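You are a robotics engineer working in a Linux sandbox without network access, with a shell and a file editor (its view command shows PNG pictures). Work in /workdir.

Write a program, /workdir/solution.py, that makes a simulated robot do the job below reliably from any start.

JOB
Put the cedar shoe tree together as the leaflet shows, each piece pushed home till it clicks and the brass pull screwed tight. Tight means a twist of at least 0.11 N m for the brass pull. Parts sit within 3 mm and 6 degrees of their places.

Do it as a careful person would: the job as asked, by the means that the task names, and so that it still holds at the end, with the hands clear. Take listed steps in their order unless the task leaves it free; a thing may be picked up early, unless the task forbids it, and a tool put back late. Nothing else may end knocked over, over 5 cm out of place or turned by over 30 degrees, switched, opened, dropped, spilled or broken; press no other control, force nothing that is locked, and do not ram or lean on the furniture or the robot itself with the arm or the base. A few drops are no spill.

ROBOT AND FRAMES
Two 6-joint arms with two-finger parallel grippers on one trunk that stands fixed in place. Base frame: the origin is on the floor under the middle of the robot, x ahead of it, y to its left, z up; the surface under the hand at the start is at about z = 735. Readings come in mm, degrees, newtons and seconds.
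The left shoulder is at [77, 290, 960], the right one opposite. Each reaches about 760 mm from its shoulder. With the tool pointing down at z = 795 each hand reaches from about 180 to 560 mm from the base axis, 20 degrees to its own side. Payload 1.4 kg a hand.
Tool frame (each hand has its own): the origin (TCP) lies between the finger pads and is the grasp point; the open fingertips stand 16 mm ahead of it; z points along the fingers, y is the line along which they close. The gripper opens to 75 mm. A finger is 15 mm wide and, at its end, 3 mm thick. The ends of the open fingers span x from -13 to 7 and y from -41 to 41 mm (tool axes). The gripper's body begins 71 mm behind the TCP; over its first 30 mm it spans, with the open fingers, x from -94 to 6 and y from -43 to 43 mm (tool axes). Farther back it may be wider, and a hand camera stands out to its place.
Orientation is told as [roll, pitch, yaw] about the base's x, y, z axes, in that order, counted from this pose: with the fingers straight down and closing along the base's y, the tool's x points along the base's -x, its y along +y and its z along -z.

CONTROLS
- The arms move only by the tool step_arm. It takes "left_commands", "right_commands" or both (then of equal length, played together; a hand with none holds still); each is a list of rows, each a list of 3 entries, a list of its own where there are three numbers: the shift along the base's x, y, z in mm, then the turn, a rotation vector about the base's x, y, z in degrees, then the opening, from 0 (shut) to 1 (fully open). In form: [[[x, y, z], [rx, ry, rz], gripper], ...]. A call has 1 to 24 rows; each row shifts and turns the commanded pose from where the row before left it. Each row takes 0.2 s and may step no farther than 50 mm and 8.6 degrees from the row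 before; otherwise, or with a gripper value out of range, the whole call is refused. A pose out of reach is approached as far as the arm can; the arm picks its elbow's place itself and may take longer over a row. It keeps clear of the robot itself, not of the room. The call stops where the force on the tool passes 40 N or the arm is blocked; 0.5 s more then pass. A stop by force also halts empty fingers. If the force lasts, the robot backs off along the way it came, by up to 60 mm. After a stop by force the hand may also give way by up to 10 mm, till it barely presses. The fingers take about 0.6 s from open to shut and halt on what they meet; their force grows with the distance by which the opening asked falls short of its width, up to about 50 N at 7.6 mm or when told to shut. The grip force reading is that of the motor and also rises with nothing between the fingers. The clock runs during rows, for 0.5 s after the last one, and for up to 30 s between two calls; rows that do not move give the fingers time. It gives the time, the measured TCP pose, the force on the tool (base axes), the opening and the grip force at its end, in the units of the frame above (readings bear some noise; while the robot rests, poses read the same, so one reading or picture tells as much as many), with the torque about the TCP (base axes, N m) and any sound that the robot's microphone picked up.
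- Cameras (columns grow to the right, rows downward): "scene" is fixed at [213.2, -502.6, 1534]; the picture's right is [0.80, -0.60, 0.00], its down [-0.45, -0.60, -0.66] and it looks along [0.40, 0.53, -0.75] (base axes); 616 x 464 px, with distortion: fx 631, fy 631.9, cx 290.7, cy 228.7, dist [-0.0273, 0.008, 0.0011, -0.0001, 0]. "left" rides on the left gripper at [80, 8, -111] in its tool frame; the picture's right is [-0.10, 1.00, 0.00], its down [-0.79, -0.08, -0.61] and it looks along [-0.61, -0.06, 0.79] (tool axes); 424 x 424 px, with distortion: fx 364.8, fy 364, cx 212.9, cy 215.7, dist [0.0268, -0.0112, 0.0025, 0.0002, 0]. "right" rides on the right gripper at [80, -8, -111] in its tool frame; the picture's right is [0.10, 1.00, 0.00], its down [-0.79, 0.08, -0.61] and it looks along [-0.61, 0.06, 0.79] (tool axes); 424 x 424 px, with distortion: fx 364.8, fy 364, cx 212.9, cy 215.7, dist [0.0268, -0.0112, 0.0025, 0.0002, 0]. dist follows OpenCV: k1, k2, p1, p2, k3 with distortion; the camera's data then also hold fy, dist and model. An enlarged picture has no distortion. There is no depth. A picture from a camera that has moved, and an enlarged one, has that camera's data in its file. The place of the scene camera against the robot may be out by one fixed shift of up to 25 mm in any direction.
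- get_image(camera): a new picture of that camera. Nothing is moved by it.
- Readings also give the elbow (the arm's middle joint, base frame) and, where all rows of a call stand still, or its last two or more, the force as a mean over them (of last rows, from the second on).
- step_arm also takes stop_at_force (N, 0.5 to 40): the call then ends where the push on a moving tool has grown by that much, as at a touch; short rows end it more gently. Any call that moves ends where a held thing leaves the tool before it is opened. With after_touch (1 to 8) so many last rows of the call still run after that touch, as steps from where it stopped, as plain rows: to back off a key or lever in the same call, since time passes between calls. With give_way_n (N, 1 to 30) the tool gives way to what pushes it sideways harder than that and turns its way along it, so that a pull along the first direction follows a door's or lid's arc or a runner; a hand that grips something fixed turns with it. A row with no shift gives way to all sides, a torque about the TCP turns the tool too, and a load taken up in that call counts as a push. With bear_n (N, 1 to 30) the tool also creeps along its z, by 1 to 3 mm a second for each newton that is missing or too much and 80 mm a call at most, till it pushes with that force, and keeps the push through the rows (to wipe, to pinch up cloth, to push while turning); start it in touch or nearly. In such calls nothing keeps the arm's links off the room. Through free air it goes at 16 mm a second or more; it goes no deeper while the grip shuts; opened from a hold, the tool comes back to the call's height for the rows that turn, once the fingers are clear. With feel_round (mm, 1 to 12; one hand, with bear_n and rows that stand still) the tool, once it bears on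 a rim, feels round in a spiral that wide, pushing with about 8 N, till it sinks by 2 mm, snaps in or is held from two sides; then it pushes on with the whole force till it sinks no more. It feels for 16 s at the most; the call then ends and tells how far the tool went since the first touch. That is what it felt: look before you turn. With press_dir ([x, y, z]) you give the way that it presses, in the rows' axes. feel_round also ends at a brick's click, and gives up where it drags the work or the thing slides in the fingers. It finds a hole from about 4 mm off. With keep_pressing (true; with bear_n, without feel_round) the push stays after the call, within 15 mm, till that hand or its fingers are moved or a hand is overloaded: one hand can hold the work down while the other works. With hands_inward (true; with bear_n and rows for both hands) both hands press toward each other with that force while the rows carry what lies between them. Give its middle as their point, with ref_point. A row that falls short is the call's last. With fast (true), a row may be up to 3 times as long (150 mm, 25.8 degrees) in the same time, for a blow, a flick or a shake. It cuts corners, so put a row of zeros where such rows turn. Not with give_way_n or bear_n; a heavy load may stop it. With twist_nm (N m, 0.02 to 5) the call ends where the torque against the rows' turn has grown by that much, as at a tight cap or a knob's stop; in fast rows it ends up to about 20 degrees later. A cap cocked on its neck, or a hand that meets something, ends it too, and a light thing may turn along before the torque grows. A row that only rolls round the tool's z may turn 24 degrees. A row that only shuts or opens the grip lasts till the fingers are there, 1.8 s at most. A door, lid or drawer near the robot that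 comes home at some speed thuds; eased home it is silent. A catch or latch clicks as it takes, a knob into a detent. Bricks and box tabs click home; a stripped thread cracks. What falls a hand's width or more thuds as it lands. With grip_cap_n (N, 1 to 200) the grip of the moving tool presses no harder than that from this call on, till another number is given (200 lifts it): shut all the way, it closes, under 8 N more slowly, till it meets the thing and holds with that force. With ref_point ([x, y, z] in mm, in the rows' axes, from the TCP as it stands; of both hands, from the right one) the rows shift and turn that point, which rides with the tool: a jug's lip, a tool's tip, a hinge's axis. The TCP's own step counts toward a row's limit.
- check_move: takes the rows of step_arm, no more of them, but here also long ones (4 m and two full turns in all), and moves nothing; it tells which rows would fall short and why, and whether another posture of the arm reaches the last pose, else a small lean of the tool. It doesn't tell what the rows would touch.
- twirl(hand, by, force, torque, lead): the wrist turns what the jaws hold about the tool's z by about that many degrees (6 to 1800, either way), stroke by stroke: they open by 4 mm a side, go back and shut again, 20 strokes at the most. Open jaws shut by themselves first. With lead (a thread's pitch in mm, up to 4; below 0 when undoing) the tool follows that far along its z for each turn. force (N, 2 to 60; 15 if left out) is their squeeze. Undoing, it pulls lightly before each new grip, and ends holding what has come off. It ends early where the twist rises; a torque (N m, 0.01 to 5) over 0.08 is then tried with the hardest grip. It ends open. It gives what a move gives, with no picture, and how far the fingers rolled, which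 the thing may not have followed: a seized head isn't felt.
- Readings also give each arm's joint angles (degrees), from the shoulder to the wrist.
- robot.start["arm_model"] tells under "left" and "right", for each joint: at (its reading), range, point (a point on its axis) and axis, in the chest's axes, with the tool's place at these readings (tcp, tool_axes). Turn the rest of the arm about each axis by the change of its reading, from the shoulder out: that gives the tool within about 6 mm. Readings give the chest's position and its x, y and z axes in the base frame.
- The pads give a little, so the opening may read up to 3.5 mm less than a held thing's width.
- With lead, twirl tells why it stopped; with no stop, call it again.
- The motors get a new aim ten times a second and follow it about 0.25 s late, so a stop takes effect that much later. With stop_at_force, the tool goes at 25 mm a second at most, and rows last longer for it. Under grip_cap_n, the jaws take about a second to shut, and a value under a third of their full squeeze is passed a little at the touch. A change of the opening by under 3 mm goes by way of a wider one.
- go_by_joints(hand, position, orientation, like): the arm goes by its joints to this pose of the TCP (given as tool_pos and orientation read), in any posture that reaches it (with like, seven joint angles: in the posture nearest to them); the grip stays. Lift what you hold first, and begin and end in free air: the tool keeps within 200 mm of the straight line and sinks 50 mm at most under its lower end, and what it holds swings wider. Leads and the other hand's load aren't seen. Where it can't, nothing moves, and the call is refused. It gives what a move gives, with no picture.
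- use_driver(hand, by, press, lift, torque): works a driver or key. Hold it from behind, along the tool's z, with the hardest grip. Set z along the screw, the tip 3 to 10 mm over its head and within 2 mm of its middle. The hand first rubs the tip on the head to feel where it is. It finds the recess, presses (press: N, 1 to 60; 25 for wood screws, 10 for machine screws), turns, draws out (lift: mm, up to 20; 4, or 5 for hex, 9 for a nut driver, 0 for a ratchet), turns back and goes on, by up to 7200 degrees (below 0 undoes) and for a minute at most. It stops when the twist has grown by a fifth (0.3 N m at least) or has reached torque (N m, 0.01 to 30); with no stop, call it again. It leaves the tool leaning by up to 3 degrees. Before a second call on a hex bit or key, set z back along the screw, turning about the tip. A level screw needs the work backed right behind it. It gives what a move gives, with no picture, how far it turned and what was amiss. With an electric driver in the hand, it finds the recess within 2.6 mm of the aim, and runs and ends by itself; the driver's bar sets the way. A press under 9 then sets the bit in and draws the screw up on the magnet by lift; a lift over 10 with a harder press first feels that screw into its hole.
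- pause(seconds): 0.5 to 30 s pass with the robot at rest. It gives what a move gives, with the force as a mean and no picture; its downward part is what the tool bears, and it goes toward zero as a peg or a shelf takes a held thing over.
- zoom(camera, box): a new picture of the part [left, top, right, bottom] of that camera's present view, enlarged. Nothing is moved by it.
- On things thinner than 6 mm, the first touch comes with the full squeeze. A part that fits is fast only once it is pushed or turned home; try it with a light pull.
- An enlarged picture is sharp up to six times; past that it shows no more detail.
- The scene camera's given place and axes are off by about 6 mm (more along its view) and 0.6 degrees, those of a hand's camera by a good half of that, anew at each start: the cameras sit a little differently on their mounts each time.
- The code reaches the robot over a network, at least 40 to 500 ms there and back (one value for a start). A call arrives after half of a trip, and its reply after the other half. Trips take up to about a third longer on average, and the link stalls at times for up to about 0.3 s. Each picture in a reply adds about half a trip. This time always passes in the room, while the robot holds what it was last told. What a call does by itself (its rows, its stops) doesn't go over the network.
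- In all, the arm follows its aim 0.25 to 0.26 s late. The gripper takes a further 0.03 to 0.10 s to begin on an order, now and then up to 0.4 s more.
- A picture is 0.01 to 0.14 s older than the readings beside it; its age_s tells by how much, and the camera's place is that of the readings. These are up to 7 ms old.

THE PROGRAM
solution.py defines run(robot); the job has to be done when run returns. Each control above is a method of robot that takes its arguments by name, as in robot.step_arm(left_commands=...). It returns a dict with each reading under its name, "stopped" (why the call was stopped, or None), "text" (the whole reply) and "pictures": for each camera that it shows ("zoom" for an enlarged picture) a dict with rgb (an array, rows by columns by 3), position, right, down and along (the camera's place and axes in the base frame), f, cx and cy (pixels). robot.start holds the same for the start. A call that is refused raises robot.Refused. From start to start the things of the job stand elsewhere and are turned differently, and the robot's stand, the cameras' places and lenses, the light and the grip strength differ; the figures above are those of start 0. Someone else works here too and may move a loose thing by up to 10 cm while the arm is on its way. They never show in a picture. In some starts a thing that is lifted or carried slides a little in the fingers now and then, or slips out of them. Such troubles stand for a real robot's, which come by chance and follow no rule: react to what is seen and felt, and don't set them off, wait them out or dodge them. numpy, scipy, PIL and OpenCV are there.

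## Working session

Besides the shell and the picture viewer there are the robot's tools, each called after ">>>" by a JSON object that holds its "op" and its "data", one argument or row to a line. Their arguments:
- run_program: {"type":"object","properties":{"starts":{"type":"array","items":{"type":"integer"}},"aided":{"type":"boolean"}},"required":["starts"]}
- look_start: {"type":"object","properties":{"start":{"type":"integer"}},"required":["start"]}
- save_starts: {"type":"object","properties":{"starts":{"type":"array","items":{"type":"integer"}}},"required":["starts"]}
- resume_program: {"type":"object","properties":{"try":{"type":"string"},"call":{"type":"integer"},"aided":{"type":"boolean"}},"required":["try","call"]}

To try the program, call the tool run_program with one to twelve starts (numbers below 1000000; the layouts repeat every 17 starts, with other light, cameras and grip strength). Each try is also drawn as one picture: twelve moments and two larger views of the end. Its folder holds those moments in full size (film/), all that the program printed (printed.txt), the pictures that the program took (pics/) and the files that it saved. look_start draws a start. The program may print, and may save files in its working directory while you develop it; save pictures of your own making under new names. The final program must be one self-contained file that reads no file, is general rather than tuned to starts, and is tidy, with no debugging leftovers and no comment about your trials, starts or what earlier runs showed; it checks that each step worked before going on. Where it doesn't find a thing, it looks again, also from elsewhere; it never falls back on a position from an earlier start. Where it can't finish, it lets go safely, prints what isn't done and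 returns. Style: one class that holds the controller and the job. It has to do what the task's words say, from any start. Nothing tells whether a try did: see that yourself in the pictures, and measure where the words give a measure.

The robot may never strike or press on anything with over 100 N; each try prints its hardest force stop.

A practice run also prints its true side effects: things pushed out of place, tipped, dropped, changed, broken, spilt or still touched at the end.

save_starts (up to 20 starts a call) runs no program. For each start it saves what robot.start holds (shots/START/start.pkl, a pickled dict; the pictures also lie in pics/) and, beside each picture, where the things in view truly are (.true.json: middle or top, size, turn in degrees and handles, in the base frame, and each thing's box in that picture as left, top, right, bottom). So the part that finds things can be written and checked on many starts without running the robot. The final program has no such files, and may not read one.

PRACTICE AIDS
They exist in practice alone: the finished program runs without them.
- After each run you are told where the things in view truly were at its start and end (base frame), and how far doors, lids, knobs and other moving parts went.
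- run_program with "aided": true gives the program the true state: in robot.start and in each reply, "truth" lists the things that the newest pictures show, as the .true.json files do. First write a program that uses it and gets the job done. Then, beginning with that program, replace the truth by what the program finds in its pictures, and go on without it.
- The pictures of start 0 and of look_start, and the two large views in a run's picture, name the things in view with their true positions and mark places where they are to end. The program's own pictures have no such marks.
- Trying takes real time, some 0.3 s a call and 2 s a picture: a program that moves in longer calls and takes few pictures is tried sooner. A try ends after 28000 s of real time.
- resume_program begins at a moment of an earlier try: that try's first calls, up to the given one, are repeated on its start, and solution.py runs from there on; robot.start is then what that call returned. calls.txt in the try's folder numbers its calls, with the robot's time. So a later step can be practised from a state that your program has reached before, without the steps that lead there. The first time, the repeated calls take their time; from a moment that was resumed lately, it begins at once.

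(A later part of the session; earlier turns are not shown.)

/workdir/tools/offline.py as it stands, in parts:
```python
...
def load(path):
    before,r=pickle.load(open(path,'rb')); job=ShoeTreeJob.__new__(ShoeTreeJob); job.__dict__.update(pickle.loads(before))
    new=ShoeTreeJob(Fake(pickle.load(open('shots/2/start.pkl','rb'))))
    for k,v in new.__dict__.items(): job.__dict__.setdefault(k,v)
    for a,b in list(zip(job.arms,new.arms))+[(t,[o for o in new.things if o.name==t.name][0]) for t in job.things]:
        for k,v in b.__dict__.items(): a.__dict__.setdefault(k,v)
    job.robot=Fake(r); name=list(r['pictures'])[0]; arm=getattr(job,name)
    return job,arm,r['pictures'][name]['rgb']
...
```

```bash
cd /workdir && cat src/06_steps.py && cat src/dev.py src/xf.py tools/ed.py tools/lg.sh tools/build.sh
```

```text
    # ---- The job

    def misfit(self, thing, seat):
        """How far a thing is from its seat in the toe's frame."""
        return twist(self.where(self.toe) @ frame(seat), self.where(thing))

    def seat_pose(self, seat, offset=(0, 0, 0)):
        return self.where(self.toe) @ frame(np.add(seat, offset))

    def attach(self, thing, seat):
        """Notes that a thing has become part of the toe."""
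        self.toe.pieces = self.toe.pieces + [placed(part, frame(seat)) for part in thing.pieces]
        self.things = [other for other in self.things if other is not thing]

    def wing_on_pins(self, out):
        miss = self.misfit(self.wing, WING_SEAT)
        return abs(miss[0]) < 3 and -out < miss[1] < 3 and abs(miss[5]) < 5

    def offer_wing(self):
        """Stands the wing just before the tips of its pins."""
        arm, toe, wing = self.right, self.toe, self.wing
        self.pick(arm, wing)
        self.carry(wing, self.seat_pose(WING_SEAT, (0, -28, 0)))
        for offset in (0, -25, 12), (0, -16.5, 2.5):
            before = self.where(toe)
            self.bring(wing, self.seat_pose(WING_SEAT, offset), speed=12, corrections=2)
            self.see(arm, wing, dimly=[toe])
            if np.linalg.norm(twist(before, self.where(toe))) > 15:
                raise Trouble("the toe block has been moved")
        self.bring(wing, self.seat_pose(WING_SEAT, (0, -16.5, 1.5)), speed=8, corrections=3)
        self.ease(wing, self.seat_pose(WING_SEAT, (0, -16.5, -1)), speed=8)
        self.lay(wing, self.where(wing))
        self.set_gap(arm, arm.gap + 6, rows=3)
        self.move(arm, shifted(self.tool(arm), (0, 0, 55)), speed=12)
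        self.inspect_wing()

    def inspect_wing(self):
        """Looks at toe and wing from above, where both show in full."""
        self.doubt(self.toe, 2.0, 2.0)
        self.doubt(self.wing, 2.0, 2.0)
        self.right.opening = 1.0
        self.move(self.right, self.where(self.toe) @ hand_pose((55, -15, 87), 180, 20))
        self.see(self.right, self.toe, self.wing)

    def slide_wing(self):
        """Slides the wing onto its pins with the side of the shut fingers."""
        arm = self.right
        arm.opening = 0.0

        def beside(y, z):
            return self.where(self.toe) @ hand_pose((42, y, z), 180, 20)

        self.move(arm, beside(-66, 55), beside(-66, 5), speed=12, corrections=1)
        for y in -51, -45, -42:
            self.glide(arm, beside(y, 5), speed=2)
            finger = apply(inverse(self.where(self.wing)) @ self.tool(arm), (0, 0, 16))[1]
            self.wing.pose = self.wing.pose @ frame((0, max(0.0, finger + 45), 0))
            self.doubt(self.wing, 3.0, 2.0)
            self.doubt(self.toe, 2.0, 2.0)
            self.look(arm, self.wing, self.toe)
            if self.wing_on_pins(3):
                break
        self.move(arm, beside(-54, 5), beside(-54, 60), speed=15)
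        self.inspect_wing()

    def squeeze_wing(self):
        """Squeezes toe and wing together, as far forward as the fingers go round them."""
        arm = self.right
        self.close_in(arm, self.toe, PAIR_GRIP)
        start, forward_axis = self.tool(arm), self.where(self.toe)[:3, 0]
        for ahead, force in (4, 15), (4, 40), (7, 40), (9, 60):
            if self.clicks == self.fitted:
                self.set_gap(arm, FULL_GAP)
                self.glide(arm, shifted(start, forward_axis * ahead), speed=3)
                self.set_gap(arm, 0, rows=3, grip_cap_n=force)
        self.withdraw(arm, FULL_GAP)
        self.inspect_wing()

    def fit_wing(self):
        if not self.wing_on_pins(7):
            self.stage(self.wing, WING_WORK)
            self.offer_wing()
            if not self.wing_on_pins(24):
                raise Trouble("the side wing does not face its pins")
            self.slide_wing()
            if not self.wing_on_pins(7):
                raise Trouble("the side wing does not go onto its pins")
        self.squeeze_wing()
        if not (self.clicks > self.fitted and self.wing_on_pins(3)):
            raise Trouble("the side wing does not click")
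        self.attach(self.wing, WING_SEAT)
        self.toe.grip = PAIR_GRIP

    def steady(self):
        """Sets the right hand's fingertips on the toe and holds it down on the table."""
        before = self.where(self.toe)
        self.close_in(self.right, self.toe, STEADY_GRIP)
        if np.linalg.norm(twist(before, self.where(self.toe))) > 30:
            raise Trouble("the toe block has been moved")
        self.bear_down(8.0)

    def bear_down(self, drop=0.0):
        """Presses on the toe with the right hand; any stop of either arm ends this."""
        arm, goal = self.right, shifted(self.tool(self.right), (0, 0, -drop))
        loads = [(self.where(self.toe)[:3, :3] @ [-0.12, 0, -1] * force, apply(goal, (0, 0, 12)))
                 for force in (0, 1, 4, 8, 13, 13, 13)]
        self.drive(arm, self.commands(arm, [goal] * len(loads), loads))
        self.doubt(self.toe, 1.5, 1.0)

    def let_toe_go(self):
        self.move(self.right, shifted(self.tool(self.right), (0, 0, 45)), speed=15)
        self.doubt(self.toe, 1.5, 1.0)
        self.park(self.right)

    def thrust(self, thing, seat, ahead, force):
        """Moves a held thing on along its line and pushes. Gives how far it has yet to go."""
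        arm = thing.holder
        goal = self.seat_pose(seat, (self.misfit(thing, seat)[0] + ahead, 0, 0.3))
        load = goal[:3, 0] * force, apply(goal, thing.middle * [0, 1, 1])
        aim = self.commands(arm, [goal @ inverse(thing.pose)], [load])[-1]
        if self.drive(arm, [between(arm.command, aim, 0.5)] + [aim] * 3):
            self.bear_down()
        return -self.misfit(thing, seat)[0]

    def push_home(self, thing, seat):
        """Pushes harder wherever the thing sticks. True once it has clicked in its seat."""
        force, clicks, short = 0.0, self.clicks, -self.misfit(thing, seat)[0]
        while self.clicks == clicks and short > -8 and force < (5 if short > 12 else 9.5):
            before, short = short, self.thrust(thing, seat, 4.0, force)
            if self.clicks == clicks and before - short < 1.5:
                force += 1.5
        if self.clicks > clicks:
            short = self.thrust(thing, seat, 0.0, min(force + 3, 8))
        self.thrust(thing, seat, 0.0, 0.0)
        return self.clicks > clicks and short < 8

    def fit_from_behind(self, thing, seat):
        """Pushes a tube or the heel home while the other hand holds the toe."""
        arm, toe, ready = self.left, self.toe, (-SOCKET - 45, 0, 0)
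        self.stage(thing, REAR_WORK)
        self.pick(arm, thing)
        if thing is not self.heel:
            # A tube hides the toe from behind, so the toe is first seen from above.
            self.carry(thing, self.seat_pose(seat, (20, 0, 70 - seat[2])))
            self.see(arm, toe)
        self.carry(thing, self.seat_pose(seat, ready))
        self.steady()
        for across, up in SEARCH[:1] + SEARCH[:7]:
            aim = np.add(seat, (0, across, up))
            self.bring(thing, self.seat_pose(aim, (-SOCKET - 28, 0, 1)), speed=15, corrections=1)
            self.see(arm, thing, dimly=[toe])
            self.bring(thing, self.seat_pose(aim, (-SOCKET - 6, 0, 0.5)), speed=12, corrections=2)
            self.see(arm, thing)
            if self.push_home(thing, aim):
                self.attach(thing, seat)
                toe.holes = toe.holes[1:]
                self.withdraw(arm, arm.gap + 16)
                self.let_toe_go()
                return
            self.ease(thing, self.seat_pose(aim, (-SOCKET - 10, 0, 0.5)), speed=4)
            self.doubt(toe, 3.0, 2.0)
        raise Trouble(f"the {thing.name} does not go home")

    def over_stud(self, height, yaw):
        """A pose on the stud's axis, this high above the heel."""
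        return frame(self.seat_pose(PULL_SEAT, (0, 0, height))[:3, 3], (0, 0, yaw))

    def pull_height(self):
        """Sees how high the pull, standing free on the stud, is above the heel."""
        arm, pull = self.left, self.pull
        pull.holder, pull.pose = None, self.over_stud(3, 0)
        self.doubt(pull, 3.0, 0.0, afresh=True)
        self.doubt(self.toe, 1.0, 1.0)
        self.see(arm, self.toe, pull)
        middle = apply(pull.pose, pull.middle)
        ray = middle - self.camera(Record(arm=arm))[:3, 3]
        off_axis = middle[:2] - self.over_stud(0, 0)[:2, 3]
        if np.linalg.norm(off_axis) > 10 or pull.pose[2, 3] < TABLE + 40:
            raise Trouble("the brass pull is not on its stud")
        height = pull.pose[2, 3] - self.over_stud(0, 0)[2, 3]
        return height - ray[2] * (off_axis @ ray[:2]) / (ray[:2] @ ray[:2])

    def swing(self, first, last, height, press=0.0, **options):
        """Turns the left hand about the stud, its fingertips this high above the heel."""
        arm = self.left
        yaws = np.linspace(first, last, 2 + int(abs(last - first) / 8))[1:]
        poses = [self.over_stud(height, yaw) @ hand_pose((0, 0, 0), 0) for yaw in yaws]
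        loads = [(np.array([0, 0, -press * (2 < count < len(poses))]), pose[:3, 3])
                 for count, pose in enumerate(poses, 1)]
        path = self.commands(arm, poses, loads)
        return self.drive(arm, path + path[-1:] * 2, **options)

    def start_pull(self, first, last):
        """Sets the pull on the stud and gives it its first turn."""
        arm, pull = self.left, self.pull
        self.pick(arm, pull)
        self.carry(pull, self.over_stud(12, first))
        self.steady()
        self.bring(pull, self.over_stud(26, first), speed=10, corrections=1)
        self.see(arm, pull, self.toe)
        for across, along in SEARCH:
            aim = frame((along, across, 0))
            self.bring(pull, self.over_stud(17, first) @ aim, speed=10, corrections=1)
            self.see(arm, pull, self.toe)
            self.bring(pull, self.over_stud(14.5, first) @ aim, speed=5, corrections=3)
            self.ease(pull, self.over_stud(3, first) @ aim, speed=2)
            self.see(arm, pull, self.toe)
            miss = self.misfit(pull, PULL_SEAT)
            if miss[2] < 9 and np.hypot(*miss[:2]) < 6:
                tips = apply(self.tool(arm), (0, 0, 16))[2] - self.over_stud(0, 0)[2, 3]
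                self.swing(first, last, tips, press=2.0)
                return
            self.ease(pull, shifted(self.where(pull), (0, 0, 17 - miss[2])), speed=5)
        raise Trouble("the brass pull does not go onto its stud")

    def tighten(self, first):
        """Turns the pull on in small steps. True once the twist shows that it is tight."""
        arm, twists = self.left, [0.0]
        for yaw in np.arange(first, first - 45, -3.0):
            self.swing(yaw, yaw - 3, 9)
            twists.append(arm.twist)
            if min(twists[-2:]) > TIGHT:
                return True
        return np.mean(twists[-4:]) > 0.8 * TIGHT

    def screw_pull(self, first, last):
        """Turns the pull down, stroke by stroke, till it is tight."""
        arm, seated = self.left, False
        for _ in range(45):
            self.set_gap(arm, 35)
            self.swing(heading(self.tool(arm) @ DOWN), first, 9)
            height = self.pull_height()
            self.swing(first, first, 9)
            self.set_gap(arm, 0, grip_cap_n=45 if seated else 20)
            if seated and self.tighten(first):
                return
            seated = self.swing(first, last, 9, press=1.5 * (height > 4), twist_nm=0.1)
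            if seated:
                self.bear_down()
        raise Trouble("the brass pull does not come tight")

    def fit_pull(self):
        arm, pull = self.left, self.pull
        started = pull.pose[2, 3] > TABLE + 40
        if not started:
            self.stage(pull, REAR_WORK)
            self.ready_pull()
        upright = hand_pose((0, 0, 0), 0)
        yaws = [yaw for yaw in range(-120, 51, 10)
                if self.reachable(arm, self.over_stud(9, yaw) @ upright, spare=-3.0)]
        if len(yaws) < 5:
            raise Trouble("the stud is out of reach")
        if started:
            self.steady()
            self.set_gap(arm, 46)
            self.travel(arm, self.over_stud(45, max(yaws)) @ upright)
            self.pull_height()
            self.move(arm, self.over_stud(9, max(yaws)) @ upright, speed=15, within=7.0)
        else:
            self.start_pull(max(yaws), min(yaws))
        self.screw_pull(max(yaws), min(yaws))
        self.withdraw(arm, 40)
        if self.pull_height() > 3:
            raise Trouble("the brass pull is tight but not down")
        self.attach(pull, PULL_SEAT)
        self.let_toe_go()

    # ---- Mishaps, and the job as a whole

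    def free_hand(self, arm):
        """Puts what a hand holds back where it was, and takes the hand out of the way."""
        for thing in self.things:
            if thing.holder is arm:
                try:
                    self.see(arm, thing)
                    self.put_down(thing, thing.origin)
                except Trouble:
                    self.lower_blindly(thing)
        if self.tool(arm)[2, 3] < TABLE + 85:
            self.withdraw(arm, arm.gap + 10)
        self.park(arm)

    def lower_blindly(self, thing):
        """Brings whatever may still be in the fingers down to the table, and forgets the thing."""
        arm = thing.holder
        if arm and arm.gap > thing.grip.width - 6:
            depth = max(self.where(thing)[2, 3] - TABLE, 0.0)
            self.drive(arm, [shifted(arm.command, (0, 0, -depth))], stop_at_force=12)
        self.forget(thing)

    def recover(self):
        """Frees both hands after a mishap; what was not seen has to be found anew."""
        for arm in self.arms[::-1]:
            for _ in range(2):
                try:
                    self.free_hand(arm)
                    break
                except Trouble as trouble:
                    print(f"Trouble with the {arm.name} hand: {trouble}.")
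            joints = arm.slot + np.arange(6)
            self.cov[joints, joints] += 0.25
        for thing in self.things:
            if thing.seen is False:
                self.forget(thing)

    def attempt(self, part, step):
        """Tries a step till its part is fitted."""
        self.fitted = self.clicks
        for _ in range(8):
            try:
                self.survey([self.toe, part])
                step()
            except Trouble as trouble:
                print(f"Trouble with the {part.name}: {trouble}.")
                self.recover()
            if not among(part, self.things):
                return True
        return False

    def run(self):
        steps = [(self.wing, self.fit_wing)]
        steps += [(tube, partial(self.fit_from_behind, tube, seat))
                  for tube, seat in zip(self.tubes, TUBE_SEATS)]
        steps += [(self.heel, partial(self.fit_from_behind, self.heel, HEEL_SEAT)),
                  (self.pull, self.fit_pull)]
        self.survey(self.things, strict=False)
        while steps and self.attempt(*steps[0]):
            steps.pop(0)
        self.recover()
        if steps:
            print("Not fitted:", ", ".join(part.name for part, _ in steps) + ".")
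        else:
            print("The shoe tree is put together.")


def run(robot):
    ShoeTreeJob(robot).run()


# ======== development harness (not part of the final program)
import pickle, os, sys, time, traceback, copy
np.set_printoptions(suppress=True, linewidth=200, precision=1)
TRUE = {'cedar toe block': ('toe', 78.3, (58, 13, 26)), 'cedar side wing': ('wing', -40.7, (51, -27.4, 24)),
        'cedar heel block': ('heel', -113.5, (-31.4, 1.4, 25))}
class Proxy:
    Refused = None
    def __init__(s, robot, n=0):
        s.r = robot; s.start = robot.start; s.n = n; s.Refused = robot.Refused; s.truth = {}; s.log = []; s.last = robot.start
    def __getattr__(s, name):
        f = getattr(s.r, name)
        def call(**kw):
            out = f(**kw); s.n += 1
            if 't' in out: s.last = out
            s.any = out
            for t in out.get('truth') or []: s.truth[t['name']] = t
            lines = [l for l in out.get('text', '').split('\n') if not l.startswith(('t:', 'left_', 'right_', 'chest', 'left joints', 'right joints', 'Picture', 'picture'))]
            if name not in ('get_image', 'zoom') and (lines or out['stopped']): print(f'  [{s.n}] {name}:', ' | '.join(lines)[:400], out['stopped'] or '')
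            s.log.append((name, kw, {k: v for k, v in out.items() if k != 'pictures'}))
            return out
        return call
class Dev(ShoeTreeJob):
    def say(s, *a): print(f'[{s.robot.n}]', *a)
    def point(s, name):
        d = {k: v for k, v in s.__dict__.items() if k not in ('robot', 'shots', 'view')}
        pickle.dump((s.robot.n, d), open(f'cp_{name}.pkl', 'wb')); s.say('CHECKPOINT', name, 't', s.robot.last['t'])
    def picture(s, arm, *a, **k):
        s.flush(); before = pickle.dumps({k: v for k, v in s.__dict__.items() if k not in ('robot', 'shots', 'view')})
        v = super().picture(arm, *a, **k); r = s.robot.any
        pic = list(r['pictures'].values())[0]
        s.view = (v, pic['rgb'], s.robot.n); v.notes = []
        pickle.dump((before, r), open(f'v{s.robot.n:03d}.pkl', 'wb'))
        return v
    def sense(s, reply):
        s.flush(); return super().sense(reply)
    def flush(s):
        if getattr(s, 'view', None) is None: return
        v, rgb, n = s.view; s.view = None
        im = np.ascontiguousarray(rgb[..., ::-1])
        for t in s.things + [None]:
            if t is not None and t.pose is None: continue
            for part in (t.pieces if t else v.grippers[v.arm.name][:2]):
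                P, _ = outline(v, part, s.seen_from(v, t), 7)
                for p in project(v, P):
                    if abs(p).max() < 2000: cv2.circle(im, tuple(np.round(p * 4).astype(int).tolist()), 2, (0, 255, 0) if t else (255, 255, 0), -1, cv2.LINE_AA, 2)
        cv2.putText(im, f'{n} {v.arm.name}', (4, 14), 0, 0.5, (255, 0, 0), 1, cv2.LINE_AA)
        cv2.imwrite(f'o{n:03d}.jpg', im)
    def fit(s, view, thing, *a, **k):
        f = super().fit(view, thing, *a, **k); view.lastfit = f; view.notes.append(round(float(f.quality),2)); return f
    def track(s, view, thing, *a, **k):
        view.notes=[]; old = s.seen_from(view, thing); r = super().track(view, thing, *a, **k); f = view.lastfit
        if r is not None or getattr(thing,'holder',None) or (a[1:] and a[1]): s.say(f'track {view.arm.name} {thing.name if thing else "fingers"}{" held" if thing and thing.holder else ""}: {r} q={view.notes} shown={f.shown:.2f} n={f.count}', twist(old, s.seen_from(view, thing)) if r else '', s.versus(thing) if r else '')
        return r
    def detect(s, view, thing, *a, **k):
        r = super().detect(view, thing, *a, **k)
        if r or thing.pose is not None: s.say(f'detect {view.arm.name} {thing.name}: {r}', (s.where(thing)[:3, 3], round(heading(s.where(thing)))) if r else '', s.versus(thing) if r else '')
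        return r
    def versus(s, thing):
        if thing is None: return ''
        for k, (n, dy, c) in TRUE.items():
            if getattr(s, n) is thing and k in s.robot.truth:
                t = s.robot.truth[k]; W = s.where(thing)
                return f"vs truth {apply(W, c) - t['centre']} "
        return ''
    def glide(s, arm, *goals, **k):
        super().glide(arm, *goals, **k)
        s.say(f'move {arm.name} to {goals[-1][:3, 3]} miss {stride(goals[-1], s.tool(arm))}')
    def set_gap(s, arm, gap, **k):
        super().set_gap(arm, gap, **k); s.say(f'gap {arm.name} {gap} -> {arm.gap} force {s.robot.last[arm.name + "_grip_force"]}')
    def scene(s, spot=None, half=70):
        p = s.robot.get_image(camera='scene')['pictures']['scene'] if not hasattr(s, 'scenecam') else s.scenecam
        s.scenecam = {k: v for k, v in p.items() if k != 'rgb'}
        if spot is not None:
            d = np.subtract(spot, p['position']); z = d @ p['along']; u = p['cx'] + p['f'] * (d @ p['right']) / z; v = p['cy'] + p['f'] * (d @ p['down']) / z
            u = int(np.clip(u, half, 616 - half)); v = int(np.clip(v, half * .75 + 1, 463 - half * .75))
            im = s.robot.zoom(camera='scene', box=[u - half, int(v - half * .75), u + half, int(v + half * .75)])['pictures']['zoom']['rgb']
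            cv2.imwrite(f'o{s.robot.n:03d}.jpg', im[..., ::-1])
def boot(robot, path=None):
    if path is None: return Dev(Proxy(robot))
    n, d = pickle.load(open(path, 'rb')); job = Dev.__new__(Dev); job.__dict__.update(d); job.robot = Proxy(robot, n)
    return job
def run(robot):
    job = boot(robot, globals().get('RESUME'))
    real = sys.stdout; sys.stdout = open('log.txt', 'w')
    try: experiment(job)
    except Exception: traceback.print_exc(file=sys.stdout)
    job.flush(); pickle.dump(job.robot.log, open('log.pkl', 'wb')); job.point('end')
    sys.stdout.close(); sys.stdout = real; lines = open('log.txt').read().split('\n')
    print('\n'.join(l[:110] for l in lines if l.startswith(('Trouble', 'Not fitted', 'The shoe')) or 'Error' in l or 'CHECKPOINT end' in l)[-700:])
def refresh(job):
    new = ShoeTreeJob(Proxy(type('R', (), dict(start=pickle.load(open('/workdir/shots/2/start.pkl', 'rb')), Refused=None))))
    for t in job.things:
        n = [o for o in new.things if o.name == t.name][0]
        for k, v in n.__dict__.items():
            if k not in ('pose', 'holder'): setattr(t, k, v)
class Dev2(Dev):
    def attempt(s, part, step):
        s.flush(); s.point(part.name.replace(' ', '_')); return super().attempt(part, step)
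    def recover(s):
        s.say('RECOVER'); s.mishaps = getattr(s, 'mishaps', 0) + 1
        if (s.robot.last['t'] > 800 or s.mishaps > 5) and among(s.pull, s.things): raise ValueError('dev limit')
        return super().recover()
    def pick(s, arm, thing, grip=None):
        s.say('PICK', arm.name, thing.name); return super().pick(arm, thing, grip)
    def put_down(s, thing, pose):
        s.say('PUT', thing.name, pose[:3, 3], round(heading(pose))); return super().put_down(thing, pose)
    def thrust(s, thing, seat, ahead, force):
        r = super().thrust(thing, seat, ahead, force); s.say(f'thrust {ahead} {force} -> {s.misfit(thing, seat)} F {s.robot.last["left_force"]}'); return r
    def swing(s, first, last, height, press=0.0, **o):
        r = super().swing(first, last, height, press, **o); s.say(f'swing {first:.0f} {last:.0f} h {height:.1f} -> {heading(s.tool(s.left) @ DOWN):.0f} twist {s.left.twist} {r or ""}'); return r
    def pull_height(s):
        r = super().pull_height(); s.say(f'pull height {r:.1f}'); return r
    def wing_on_pins(s, out):
        s.say('wing misfit', s.misfit(s.wing, WING_SEAT)); return super().wing_on_pins(out)
def experiment(j):
    j.__class__ = Dev2
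    j.run()
def sub(path, old, new, count=1):
    s=open(path).read(); assert s.count(old)==count, (path, old, s.count(old)); open(path,'w').write(s.replace(old,new))
def span(path, first, last, new):
    s=open(path).read(); a=s.index(first); b=s.index(last,a) if last else len(s); open(path,'w').write(s[:a]+new+s[b:])
H,P,C,M,J,S=['/workdir/src/'+n for n in ('00_head.py','02_helpers.py','03_core.py','04_move.py','05_job.py','06_steps.py')]
#!/bin/sh
# lg.sh run first last [pattern to drop]
f=/workdir/runs/$1/log.txt; [ -f $f ] || f=/workdir/runs/$1/printed.txt
awk -v a=$2 -v b=$3 '{ if (match($0,/^ *\[[0-9]+\]/)) { s=substr($0,RSTART,RLENGTH); gsub(/[^0-9]/,"",s); n=s+0 } if (n>=a && n<=b) print }' $f | grep -v "step_arm: stops so far: [0-9]* *$" | grep -Ev "${4:-^$}" | sed -E 's/ +/ /g; s/\[ /[/g; s/ \]/]/g; s/; the commanded pose.*//' | cut -c1-${W:-150}
#!/bin/sh
# usage: build.sh [dev files...]  -> solution.py
cd /workdir
cat src/00_head.py src/shapes.txt src/02_helpers.py src/03_core.py src/04_move.py src/05_job.py src/06_steps.py "$@" > ${OUT:-solution.py}
```

```bash
cd /workdir && ls runs | tail -15 && cat scratch/t15.py && d=$(ls -d runs/026*30* | head -1) && echo $d && grep -n "Trouble\|RECOVER\|CHECKPOINT" $d/log.txt | cut -c1-200
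```

```text
025_start7
025_start8
025_start9
026_start11
026_start18
026_start2
026_start23
026_start24
026_start25
026_start27
026_start3
026_start30
026_start32
026_start33
026_start5
import pickle,sys,numpy as np
np.set_printoptions(suppress=True,precision=1,linewidth=220)
log=pickle.load(open(f'runs/{sys.argv[1]}/log.pkl','rb'))
a,b=int(sys.argv[2]),int(sys.argv[3])
cmd={}
for n,(name,kw,out) in enumerate(log,1):
    if name!='step_arm': continue
    for h in ('left','right'):
        rows=kw.get(h+'_commands')
        if rows: cmd[h]=cmd.get(h,0)+np.sum([r[0] for r in rows],0)
    if a<=n<=b:
        print(n,out['t'],{k:(len(v),np.sum([r[0] for r in v],0)) if k.endswith('commands') else v for k,v in kw.items()})
        print('    L',out['left_tool_pos'],out['left_orientation'],out['left_force'],'sum',cmd.get('left'),'\n    R',out['right_tool_pos'],out['right_orientation'],out['right_force'],'sum',cmd.get('right'))
        if out['stopped']: print('   ',out['text'][:1500])
runs/026_start30
18:[4] CHECKPOINT side_wing t 8.9
129:[77] CHECKPOINT first_tube t 116.0
146:Trouble with the first tube: the left hand fell 8 mm short of its goal.
147:[86] RECOVER
162:Trouble with the first tube: the left hand fell 22 mm short of its goal.
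163:[98] RECOVER
167:Trouble with the left hand: the left hand fell 18 mm short of its goal.
183:Trouble with the first tube: the left hand fell 11 mm short of its goal.
184:[112] RECOVER
350:[248] CHECKPOINT second_tube t 369.8
434:[312] CHECKPOINT heel_block t 468.5
483:[350] CHECKPOINT brass_pull t 526.6
538:Trouble with the brass pull: the left hand fell 17 mm short of its goal.
539:[393] RECOVER
718:[534] RECOVER
721:[535] CHECKPOINT end t 922.0
```

```bash
cd /workdir && W=190 tools/lg.sh 026_start30 77 116 "track .* (toe|heel|brass|second)" ; echo ....; W=190 tools/lg.sh 026_start30 385 400 "zzz"
```

```text
[77] track right side wing: True q=[0.85, 0.86] shown=0.47 n=101 [0.5 0.4 -0.1 0.1 -0. -0.1] vs truth [16.2 2.1 0.] 
[77] wing misfit [-0.1 -0.3 0. 0. 0. -0.4]
[77] CHECKPOINT first_tube t 116.0
[77] PICK left first tube
[78] move right to [298.6 -300. 940.9] miss [-0.1 0.3 -0.8 0. 0.3 -0.]
[79] move left to [528.8 37. 839.8] miss [0. 1.1 -0.5 -0. -0.2 0.4]
[80] track left first tube: False q=[0.47, 0.47] shown=1.00 n=124 
[80] detect left first tube: True (array([558.9, -28.4, 753.]), -77) 
[80] detect left second tube: False 
[81] move left to [545.5 -3.7 797.1] miss [0.5 1.5 -3.8 0. 0.3 -0.1]
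[82] track left first tube: True q=[0.65, 0.69] shown=1.00 n=139 [-0.8 0.8 0.1 -0. -0.1 0.] 
[82] detect left second tube: False 
[83] move left to [546.1 -4.4 792.5] miss [1.5 -0.1 1.8 -0.1 -0.2 -0.2]
[84] move left to [553.3 -15. 759.9] miss [2.6 -1.4 5.3 -0.5 -0.5 -0.2]
[85] move left to [553.3 -15. 759.9] miss [1.8 -0.9 4.3 -0.2 -0.1 -0.2]
[86] move left to [553.3 -15. 759.9] miss [3.7 -2.7 7. -1. -1.2 0.1]
Trouble with the first tube: the left hand fell 8 mm short of its goal.
[86] RECOVER
[87] gap left 40.5 -> 40.5 force 0.1
[88] move left to [543.8 1.2 822.6] miss [-5.6 5.1 -12.6 1.1 1.5 0.3]
[89] move left to [543.8 1.2 822.6] miss [5. -6. 13.5 -1.1 -1.7 -0.3]
[90] move left to [536.3 29.6 858.6] miss [2.3 -0.6 2.3 -0.2 -0.3 0.1]
[91] move left to [298.6 300. 940.9] miss [0.2 -5.4 7.8 1.3 -0.2 -0.3]
[91] PICK left first tube
[92] move left to [529.5 36.9 839.8] miss [4.4 4.6 -0.9 -0.8 -0.2 0.1]
[93] track left first tube: True q=[0.8, 0.67] shown=1.00 n=130 [0.3 -1.8 -1.3 -0.1 0.3 -0.6] 
[94] move left to [545.3 -3.7 797.1] miss [3.5 2.7 -0.5 -0.7 -0.1 -0.1]
[95] track left first tube: True q=[0.71, 0.79] shown=1.00 n=139 [-1.4 0.1 1.1 0.1 -0.1 0.] 
[96] move left to [545.6 -3.8 792.5] miss [0.6 3.2 -7.2 0.1 0.5 -0.1]
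[97] move left to [552.8 -14.4 759.9] miss [0.8 4.4 -0.5 0.3 0.9 -0.2]
[98] move left to [552.8 -14.4 759.9] miss [9.9 -4.1 18.8 -1.5 -2.4 0.1]
Trouble with the first tube: the left hand fell 22 mm short of its goal.
[98] RECOVER
[99] gap left 40.0 -> 40.0 force 0.1
[100] move left to [549.2 0.8 834.6] miss [1.5 -0.6 -0.1 -0.4 -0.9 0.3]
[101] move left to [549.2 0.8 834.6] miss [6.4 -3. 16.9 -1. -1.6 -0.2]
Trouble with the left hand: the left hand fell 18 mm short of its goal.
 [102] step_arm: left hand out of reach, approached as far as the arm can: row 3 (row 3: the arm can't take that pose from this posture; short by 7.0 mm and 0.0 degrees) 
[103] move left to [298.6 300. 940.9] miss [253.3 -297.4 -44.7 -3. -23.8 -75.5]
[104] move left to [298.6 300. 940.9] miss [-1.5 -1. -3.9 -0. -0.7 0.2]
[104] PICK left first tube
[105] move left to [529. 37.5 839.8] miss [1. -0.7 4.6 0.9 -0. -0.]
[106] track left first tube: True q=[0.68, 0.81] shown=1.00 n=130 [1.5 1.5 0. -0. -0. -0.9] 
[107] move left to [546.8 -3.1 797.1] miss [6.5 -2.3 11.4 -0.3 -1. -0.]
[108] track left first tube: True q=[0.83, 0.84] shown=1.00 n=149 [0. 0.3 0.4 0. -0.1 0.] 
[109] move left to [546.5 -4.7 792.5] miss [6.4 -2.5 13.8 -0.5 -1. 0.]
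 [110] step_arm: left hand out of reach, approached as far as the arm can: row 5 (row 5: the arm can't take that pose from this posture; short by 6.0 mm and 0.0 degrees) 
[110] move left to [553.5 -15.4 759.9] miss [6.4 -2.2 21.4 -0.8 -1.3 -0.2]
[111] move left to [553.5 -15.4 759.9] miss [-2.7 2. 0.9 0.3 0.1 0.1]
[112] move left to [553.5 -15.4 759.9] miss [-0.5 1.6 -10.4 0.6 0.7 0.2]
Trouble with the first tube: the left hand fell 11 mm short of its goal.
[112] RECOVER
[113] gap left 40.5 -> 40.5 force 0.1
[114] move left to [547.1 1.4 817.2] miss [-2.8 0.6 -3.6 0.2 -0.2 -0.]
[115] move left to [547.1 1.4 817.2] miss [3.9 -3.2 1.7 -0.3 -0.6 -0.]
[116] move left to [539.6 32.5 842.1] miss [2.2 -0.7 -1.2 -0.2 -0.4 -0.2]
....
[385] move right to [323.1 -214.1 818.] miss [-0.3 0.5 -1.1 0.4 0.2 0.1]
[386] track right toe block: True q=[0.84, 0.84] shown=0.93 n=230 [-0.3 0.6 0.4 0.1 0.1 0.1] vs truth [12.6 -0.2 0.] 
[386] track right brass pull held: None q=[0.68] shown=0.74 n=37 
[387] move right to [323.1 -211. 814.1] miss [-0.5 1.6 -1.4 0.1 0.2 0.3]
[388] move right to [322.5 -183.3 778.6] miss [0.9 -0.8 2.5 0.4 -0.1 0.1]
[389] move right to [322.5 -183.3 778.6] miss [0.6 -0.3 1. 0.2 0.1 0.2]
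[390] move right to [322.5 -183.3 778.6] miss [0.3 -0. 1.1 -0.1 -0.1 -0.3]
[392] move left to [316.9 7.3 836.5] miss [-2.4 5.3 -13.1 -0.4 -2. -0.1]
[393] move left to [316.9 7.3 836.5] miss [-2.9 5.5 -15.3 -0.1 -1.4 0.1]
Trouble with the brass pull: the left hand fell 17 mm short of its goal.
[393] RECOVER
[394] gap right 36.7 -> 36.7 force 1.0
[395] move right to [321.4 -223.1 814.4] miss [2.3 -1. 0.1 -0.2 -0.4 -0.4]
[396] move right to [324.1 -264.8 828.2] miss [-0.6 -0.2 -1.2 -0. -0.1 -0.]
[397] move right to [298.6 -300. 940.9] miss [0.9 1.1 0.5 -0. -0.3 0.]
[398] track left brass pull held: True q=[0.98] shown=0.56 n=39 [0. 0. 0.1 0. -0.2 -0.] 
[398] PUT brass pull [409.4 41.9 735.] -30
[399] move left to [409.9 41.5 847.6] miss [-5.7 6. -15.2 0.8 2. 0.1]
[400] move left to [409.9 41.5 847.6] miss [-1.7 -1.5 0.7 0. 0.3 -0.1]
```

```bash
cd /workdir && cat > scratch/t24.py <<'E'
import pickle,sys,numpy as np
np.set_printoptions(suppress=True,precision=1,linewidth=220)
log=pickle.load(open(f'runs/{sys.argv[1]}/log.pkl','rb'))
a,b=int(sys.argv[2]),int(sys.argv[3]); h=sys.argv[4]
cmd=0
for n,(name,kw,out) in enumerate(log,1):
    rows=kw.get(h+'_commands')
    if rows: cmd=cmd+np.sum([r[0] for r in rows],0)
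    if a<=n<=b and name=='step_arm':
        print(n,out['t'],len(rows or []),np.sum([r[0] for r in rows],0) if rows else '', 'pos',out[h+'_tool_pos'],'pos-cmd',np.array(out[h+'_tool_pos'])-cmd-np.array(log[0][2].get(h+'_tool_pos',[0,0,0]))*0,'F',out[h+'_force'],'q',out[h+'_joint angles'][:4])
    elif a<=n<=b: print(n,name,kw)
E
python3 scratch/t24.py 026_start30 77 104 left
```

```text
77 get_image {'camera': 'right'}
78 120.9 0  pos [283.6, 294.5, 937.0] pos-cmd [282.2 429.8 961.6] F [0.3, 0.4, -0.1] q [-0.7, -1.0, 0.0, 115.3]
79 125.0 17 [ 230.6 -249.9 -106.4] pos [514.8, 47.2, 830.6] pos-cmd [282.8 432.4 961.6] F [-1.7, 1.5, -0.2] q [28.7, 54.2, 0.0, 59.1]
80 get_image {'camera': 'left'}
81 128.4 10 [ 15.7 -41.8 -42.3] pos [531.2, 3.9, 787.4] pos-cmd [283.5 430.9 960.7] F [0.3, 0.3, -0.2] q [31.9, 70.2, 0.0, 38.1]
82 get_image {'camera': 'left'}
83 130.2 3 [ 1.2 -3.  -2.4] pos [534.0, 1.2, 787.5] pos-cmd [285.1 431.2 963.2] F [0.3, 0.2, 0.5] q [32.0, 70.4, 0.0, 37.8]
84 132.0 6 [  7.  -10.1 -32.7] pos [542.7, -10.6, 758.3] pos-cmd [286.8 429.5 966.7] F [3.0, -2.1, 0.3] q [32.5, 80.2, 0.0, 24.8]
85 133.2 3 [ 0.3 -0.3  1.9] pos [542.0, -10.1, 757.4] pos-cmd [285.8 430.3 963.9] F [4.5, -2.7, 0.2] q [32.5, 81.6, 0.0, 22.1]
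86 134.4 3 [ 1.8 -1.3  2. ] pos [543.8, -11.8, 759.8] pos-cmd [285.8 429.9 964.3] F [-6.0, 4.4, 0.5] q [32.5, 77.9, 0.0, 29.2]
87 135.6 2 [0. 0. 0.] pos [544.0, -11.8, 760.2] pos-cmd [286.  429.9 964.7] F [-1.0, -0.1, -0.1] q [32.6, 79.1, 0.0, 26.7]
88 137.8 8 [-11.7  20.6  58.7] pos [524.2, 11.9, 803.4] pos-cmd [277.9 433.  949.2] F [-4.0, 2.1, -1.0] q [31.6, 64.9, 0.0, 44.7]
89 139.1 4 [ 6.1 -9.2 14.7] pos [535.4, 0.7, 828.6] pos-cmd [283.  431.  959.7] F [-0.6, -0.3, 0.0] q [31.9, 63.8, 0.0, 41.8]
90 140.9 6 [-10.   33.8  26.8] pos [524.5, 34.0, 853.3] pos-cmd [282.1 430.5 957.6] F [2.5, -0.8, 0.1] q [29.3, 52.9, 0.0, 57.0]
91 145.9 22 [-243.   255.8   88.2] pos [284.5, 288.4, 945.9] pos-cmd [285.1 429.1 962. ] F [1.1, 0.9, 0.0] q [1.4, -2.1, 0.0, 114.1]
92 150.0 17 [ 236.1 -244.3 -114.7] pos [519.3, 46.3, 832.2] pos-cmd [283.8 431.3 963. ] F [-1.0, 1.9, 0.1] q [28.2, 54.5, 0.0, 58.3]
93 get_image {'camera': 'left'}
94 152.8 9 [ 13.9 -37.6 -44.1] pos [533.8, 6.3, 790.8] pos-cmd [284.4 428.9 965.7] F [-1.0, 0.3, 1.3] q [31.3, 69.3, 0.0, 39.0]
95 get_image {'camera': 'left'}
96 154.7 3 [-0.8 -0.8 -3.4] pos [531.6, 6.8, 780.6] pos-cmd [283.  430.2 958.9] F [1.0, 0.1, -0.4] q [31.4, 70.4, 0.0, 39.2]
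97 156.3 5 [  8.  -12.3 -26.9] pos [539.7, -2.7, 755.0] pos-cmd [283.1 433.  960.2] F [2.5, -1.5, -0.1] q [31.8, 81.5, 0.0, 22.6]
98 157.5 3 [ 6.8 -6.6 15.2] pos [549.0, -11.0, 773.2] pos-cmd [285.6 431.3 963.2] F [0.2, -0.3, 1.0] q [32.1, 77.8, 0.0, 26.5]
99 158.7 2 [0. 0. 0.] pos [550.1, -11.4, 774.3] pos-cmd [286.7 430.9 964.3] F [2.7, -1.1, 0.8] q [32.1, 79.3, 0.0, 23.3]
100 160.7 7 [-5.2 18.9 73.1] pos [536.2, 7.5, 828.6] pos-cmd [278.  430.9 945.5] F [-4.0, 2.6, -1.7] q [31.3, 62.4, 0.0, 44.6]
101 161.9 3 [-0.8  0.1 -3.5] pos [541.4, 4.9, 845.4] pos-cmd [284.  428.2 965.8] F [1.2, -2.6, 1.0] q [31.1, 63.1, 0.0, 39.6]
102 163.2 24 [-252.5  276.2  106.9] pos [548.2, 0.3, 898.3] pos-cmd [543.3 147.4 911.8] F [-2.7, 0.6, 0.4] q [31.1, 69.0, 0.0, 16.4]
103 164.5 4 [-7.   7.5  1. ] pos [538.0, 9.3, 890.0] pos-cmd [540.1 148.9 902.5] F [-5.8, 3.1, -1.5] q [30.8, 60.8, 0.0, 34.2]
104 169.2 20 [-262.7  281.6   43. ] pos [280.3, 292.3, 935.5] pos-cmd [545.1 150.3 905. ] F [1.1, -0.6, -0.6] q [-0.6, -2.9, 0.0, 117.2]
```

```bash
cd /workdir && cat scratch/t13.py && cat tools/offline.py | head -40 && cat > scratch/t25.py <<'E'
import pickle,sys,re,glob,numpy as np
np.set_printoptions(suppress=True,precision=1,linewidth=220)
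rows=[]
for d in sorted(glob.glob('runs/026_*')+glob.glob('runs/025_*')):
    try: log=pickle.load(open(d+'/log.pkl','rb'))
    except: continue
    for l in open(d+'/log.txt'):
        m=re.match(r'\[(\d+)\] move (\w+) to \[(.*)\] miss \[(.*)\]',l)
        if m:
            n=int(m[1]); h=m[2]; miss=np.array(m[4].split(),float)
            out=log[n-1][2]; kw=log[n-1][1]
            rows.append((out[h+'_joint angles'][3],np.linalg.norm(miss[:3]),len(kw[h+'_commands']),d,n))
e=np.array([r[0] for r in rows]); m=np.array([r[1] for r in rows]); k=np.array([r[2] for r in rows])
for a,b in zip(range(10,130,10),range(20,140,10)):
    s=(e>=a)&(e<b)
    if s.any(): print(a,b,s.sum(),np.percentile(m[s],[50,75,90,99]), 'short', (s&(k<=3)).sum(), np.percentile(m[s&(k<=3)],[50,75,90]) if (s&(k<=3)).any() else '', sorted({r[3][5:] for r,x in zip(rows,s) if x}) if a<50 else '')
E
python3 scratch/t25.py; python3 -c "
import pickle;s=pickle.load(open('/workdir/shots/2/start.pkl','rb'));print(s['arm_model']['left']['range'])"
```

```text
__import__('sys').path.insert(0,'tools'); __import__('sys').path.insert(0,'scratch')
import io,contextlib
with contextlib.redirect_stdout(io.StringIO()): from t2 import *
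f=lambda p:None if p is None else (int(p[0,3]),int(p[1,3]),round(heading(p)))
class Dry(ShoeTreeJob):
    def pick(s,arm,thing,grip=None):
        G=s.plan_grasp(arm,thing,grip or thing.grip); s.notes.append(f'{arm.name[0]}:{thing.name.split()[0]}'+('NONE!' if G is None else str(np.round(twist(G.square,inverse(G.turn)@G.pose)[3:]).astype(int).tolist()).replace(' ','').replace('[0,0,0]','')))
    def put_down(s,thing,pose): s.lay(thing,pose); s.notes.append(str(f(pose)).replace(' ',''))
def layout(s):
    P=truth(s); j=Dry(Fake(pickle.load(open(f'shots/{s}/start.pkl','rb')))); j.notes=[]
    j.toe.pose,j.wing.pose,j.heel.pose,j.pull.pose=P['toe'],P['wing'],P['heel'],on_table(*P['pull'][:2,3],0)
    for t,y in zip(j.tubes,(20,-20)):
        R=P['rest']; R=R if heading(R)<0 else R@frame(turn=(0,0,180)); t.pose=R@frame((0,y,18)); j.beds[t.name]=apply(t.pose,BED)
    return j
def dry(j):
    j.stage(j.wing,WING_WORK); j.pick(j.right,j.wing); j.attach(j.wing,WING_SEAT); j.toe.grip=PAIR_GRIP
    for t,q in list(zip(j.tubes,TUBE_SEATS))+[(j.heel,HEEL_SEAT)]:
        j.stage(t,REAR_WORK); j.pick(j.left,t); j.attach(t,q)
        if j.plan_grasp(j.right,j.toe,STEADY_GRIP) is None: j.notes.append('STEADY NONE!')
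if __name__=='__main__':
  for s in range(17):
    j=layout(s); t0=time.time()
    try:
        dry(j); j.stage(j.pull,REAR_WORK); j.ready_pull(); j.pick(j.left,j.pull)
        yaws=[yaw for yaw in range(-120,51,10) if j.reachable(j.left,j.over_stud(9,yaw)@hand_pose((0,0,0),0),spare=-3)]; j.notes.append(f'{min(yaws)}..{max(yaws)}')
    except Trouble as e: j.notes.append(str(e))
    print(s,*j.notes,round(time.time()-t0,1))
import sys,pickle,json,time,importlib.util,subprocess,os
import numpy as np,cv2
sys.path.insert(0,'tools'); from mont import montage
np.set_printoptions(suppress=True,linewidth=200,precision=1)
subprocess.run('tools/build.sh',env=dict(os.environ,OUT='scratch/sol.py'),check=True)
sys.path.insert(0,'scratch'); import sol; from sol import *
class Fake:
    def __init__(s,st): s.start=st; s.reply=st
    def get_image(s,camera): return s.reply
def draw(job,view,rgb,things,k=1):
    im=cv2.resize(np.ascontiguousarray(rgb[...,::-1]),None,fx=k,fy=k)
    for t in things:
        if t is not None and t.pose is None: continue
        pieces=t.pieces if t else view.grippers[view.arm.name][:2]
        for part in pieces:
            P,n=outline(view,part,job.seen_from(view,t),4)
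            for p in project(view,P):
                if abs(p).max()<2000: cv2.circle(im,tuple(np.round(((p+.5)*k-.5)*4).astype(int)),3,(0,255,0) if t else (255,255,0),-1,cv2.LINE_AA,2)
    return im
def replay(path):
    before,r=pickle.load(open(path,'rb')); job=ShoeTreeJob.__new__(ShoeTreeJob); job.__dict__.update(pickle.loads(before))
    refresh(job); job.robot=Fake(r); name=list(r['pictures'])[0]; arm=getattr(job,name); view=job.picture(arm)
    return job,view,r['pictures'][name]['rgb']

def refresh(job):
    new=ShoeTreeJob(Fake(pickle.load(open('shots/2/start.pkl','rb'))))
    for t in job.things:
        n=[o for o in new.things if o.name==t.name][0]
        merged=len(t.pieces)>1 and t.name=='toe block'
        for k,v in n.__dict__.items():
            if k not in('pose','holder') : setattr(t,k,v)
        if merged: t.pieces=t.pieces+new.wing.pieces

def load(path):
    before,r=pickle.load(open(path,'rb')); job=ShoeTreeJob.__new__(ShoeTreeJob); job.__dict__.update(pickle.loads(before))
    new=ShoeTreeJob(Fake(pickle.load(open('shots/2/start.pkl','rb'))))
    for k,v in new.__dict__.items(): job.__dict__.setdefault(k,v)
    for a,b in list(zip(job.arms,new.arms))+[(t,[o for o in new.things if o.name==t.name][0]) for t in job.things]:
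        for k,v in b.__dict__.items(): a.__dict__.setdefault(k,v)
    job.robot=Fake(r); name=list(r['pictures'])[0]; arm=getattr(job,name)
[[-148.0, 173.0], [-88.0, 118.0], [0.0, 0.0], [2.0, 175.0], [-88.0, 88.0], [2.0, 178.0], [-118.0, 118.0]]Traceback (most recent call last):
  File "/workdir/scratch/t25.py", line 7, in <module>
    for l in open(d+'/log.txt'):
             ~~~~^^^^^^^^^^^^^^
FileNotFoundError: [Errno 2] No such file or directory: 'runs/025_start0/log.txt'
```

```bash
cd /workdir && sed -i "s/+glob.glob('runs\/025_\*')//" scratch/t25.py && python3 scratch/t25.py
```

```text
10 20 9 [ 9.5  9.8 12.9 21.5] short 4 [ 9.6 10.  10.3] ['026_start11', '026_start30']
20 30 18 [ 2.9  4.5  6.8 19.4] short 11 [2.9 4.1 8.4] ['026_start11', '026_start23', '026_start25', '026_start30']
30 40 31 [  3.5   5.4  13.3 280.7] short 11 [3.9 5.4 7.9] ['026_start11', '026_start24', '026_start25', '026_start30', '026_start32']
40 50 67 [ 2.2  3.9  6.5 15. ] short 28 [2.2 3.9 6.3] ['026_start11', '026_start18', '026_start2', '026_start23', '026_start24', '026_start25', '026_start27', '026_start3', '026_start30', '026_start32', '026_start33']
50 60 81 [1.8 2.6 3.3 5.3] short 30 [1.7 2.6 3.3] 
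60 70 133 [ 2.5  7.3 59.7 67.2] short 42 [1.5 2.6 3.8] 
70 80 115 [1.9 2.6 3.8 6.6] short 43 [1.6 2.1 3.6] 
80 90 141 [1.8 2.8 3.5 5.6] short 47 [1.6 2.2 3.5] 
90 100 182 [ 1.6  2.5  3.2 11.4] short 59 [1.5 2.  2.8] 
100 110 267 [1.7 2.8 4.7 8.9] short 89 [1.7 2.6 4.5] 
110 120 316 [ 1.7  2.4  4.5 11.6] short 70 [1.8 2.8 4.4] 
120 130 195 [1.6 2.1 3.  4.9] short 59 [1.6 2.2 2.9] 
```

```bash
cd /workdir && grep -n "Trouble\|RECOVER\|CHECKPOINT" runs/026_start18/log.txt | cut -c1-220; n=$(grep -m1 -o "^\[[0-9]*\] RECOVER" runs/026_start18/log.txt | tr -dc 0-9); W=230 tools/lg.sh 026_start18 $((n-8)) $((n+22)) "track .* (heel|brass)"; cat runs/026_start18/printed.txt | tail -30 | cut -c1-250
```

```text
19:[5] CHECKPOINT side_wing t 9.2
122:[78] CHECKPOINT first_tube t 119.3
159:Trouble with the first tube: the left arm was stopped (stopped in row 8 (left hand): the held thing left the tool; the commanded pose is now the measured one).
160:[104] RECOVER
223:Trouble with the first tube: the first tube is not to be found.
224:[140] RECOVER
270:Trouble with the first tube: the first tube is not to be found.
271:[166] RECOVER
318:Trouble with the first tube: the first tube is not to be found.
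319:[193] RECOVER
367:Trouble with the first tube: the first tube is not to be found.
368:[220] RECOVER
415:Trouble with the first tube: the first tube is not to be found.
416:[246] RECOVER
422:    raise Trouble(f"the {thing.name} is not to be found")
447:[246] CHECKPOINT end t 406.6
[96] track right toe block: True q=[0.76, 0.78] shown=0.99 n=183 [1.9 -1.8 -4.1 -0.4 -0.5 -0.4] vs truth [-0.5 4.6 0.] 
[96] track right first tube held: None q=[0.58] shown=0.69 n=18 
[97] move right to [288.8 44.7 818.] miss [-0.8 -1.1 -1.2 0. 0.1 0.2]
[98] track right toe block: True q=[0.81, 0.78] shown=0.97 n=205 [0.3 1.7 1.3 0.1 0.1 -0.3] vs truth [-1.1 4.1 0.] 
[98] track right first tube held: None q=[0.45] shown=0.68 n=17 
[99] move right to [288.7 47.8 814.1] miss [-0.3 2.5 1.4 0.2 -0.3 -0.]
[100] move right to [289.2 75.5 778.6] miss [-0. 0.4 1.1 0.1 -0.2 0.1]
[101] move right to [289.2 75.5 778.6] miss [1.5 0.1 0.9 0.2 0.1 -0.4]
[102] move right to [289.2 75.5 778.6] miss [-2.3 -2.4 -2.2 -0.5 0.2 0.5]
 [104] step_arm: stopped in row 8 (left hand): the held thing left the tool
Trouble with the first tube: the left arm was stopped (stopped in row 8 (left hand): the held thing left the tool
[104] RECOVER
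[105] gap right 37.3 -> 37.4 force 0.1
[106] move right to [288.6 38.2 820.1] miss [-3.4 -8.3 -7. -1.8 0.7 -0.4]
[107] move right to [288.6 38.2 820.1] miss [-0.3 1. 1.9 0.2 0.1 -0.1]
[108] move right to [288. -2.1 834.1] miss [0.1 -0.3 -0.7 -0.3 -0.2 -0.2]
[109] move right to [298.6 -300. 940.9] miss [-1.1 0.4 -0.2 0.6 0.5 -0.1]
[110] track left first tube held: False q=[0.37, 0.46] shown=0.52 n=76 
[110] detect left first tube: True (array([293.2, 261.6, 736.1]), -92) 
[110] PUT first tube [390.1 -9.2 753.] -94
[111] move left to [393.2 3.5 842.7] miss [-1.3 -0.6 0.6 -0.2 0.1 -0.]
[112] move left to [393.2 3.5 842.7] miss [1.1 0.8 -0.6 0.3 -0.1 0.1]
[113] track left first tube held: False q=[0.03, 0.08] shown=0.66 n=88 
[113] detect left first tube: False 
[113] track left second tube: True q=[0.91] shown=0.78 n=138 [1.8 4.6 1.8 0.6 -0.4 0.3] 
[114] track left first tube held: False q=[0.0, 0.0] shown=0.64 n=88 
[114] detect left first tube: False 
[114] track left second tube: True q=[0.92] shown=0.78 n=138 [0.5 -0.2 -0.5 -0. -0. 0.] 
[115] move left to [298.6 300. 940.9] miss [0.4 -0.7 -1.3 -0.3 -0.1 -0.1]
[116] move right to [276.9 -105.3 983.5] miss [-1.1 -0.1 -0. 0. 0.4 0.2]
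[117] track right toe block: True q=[0.86] shown=1.00 n=142 [-0.9 -5.8 -5.1 0.1 -0.4 1.9] vs truth [-1.4 -1.5 0.] 
[117] track right second tube: True q=[0.99] shown=1.00 n=104 [1.5 -0.9 1. 0.1 -0. 0.4] 
[118] move right to [342. -221.3 984.9] miss [0.8 0.6 1. 0.1 -0. -0.2]
[119] track right toe block: None q=[0.0] shown=0.00 n=0 
[119] detect right toe block: False 
[120] move left to [318.2 158. 986.8] miss [-1.4 0.3 -1.5 0.2 0.3 -0.1]
[121] track left toe block: True q=[0.99] shown=0.23 n=53 [-2. -0.5 -0.4 -0.1 0.1 0.4] vs truth [-0.6 2.6 0.] 
[121] track left second tube: True q=[0.97] shown=1.00 n=100 [-0.2 -0.9 1. -0.1 -0.1 -0.3] 
[122] move left to [298.6 300. 940.9] miss [0.9 -0.1 0.4 -0. 0.2 -0.1]
[123] move right to [342.3 -367.3 982.1] miss [-1.9 -0.7 -0.8 0.1 0.2 -0.2]
[124] track right toe block: None q=[0.0] shown=0.00 n=0 
[124] detect right toe block: False 
[125] move right to [340. -167.9 1009.] miss [0.9 1. -0. -0. 0.4 0.4]
[126] track right toe block: None q=[0.0] shown=0.00 n=0 
[126] detect right toe block: False 
[126] track right second tube: True q=[0.86] shown=0.46 n=52 [0. 0.1 -0.1 0. 0. 0.1] 
Trouble with the first tube: the left arm was stopped (stopped in row 8 (left hand): the held thing left the t
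Trouble with the first tube: the first tube is not to be found.
Trouble with the first tube: the first tube is not to be found.
Trouble with the first tube: the first tube is not to be found.
Trouble with the first tube: the first tube is not to be found.
Trouble with the first tube: the first tube is not to be found.
RuntimeError: the first tube is not to be found
    if (s.robot.last['t'] > 800 or s.mishaps > 5) and among(s.pull, s.things): raise ValueError('dev limit')
ValueError: dev limit
[246] CHECKPOINT end t 406.6
```

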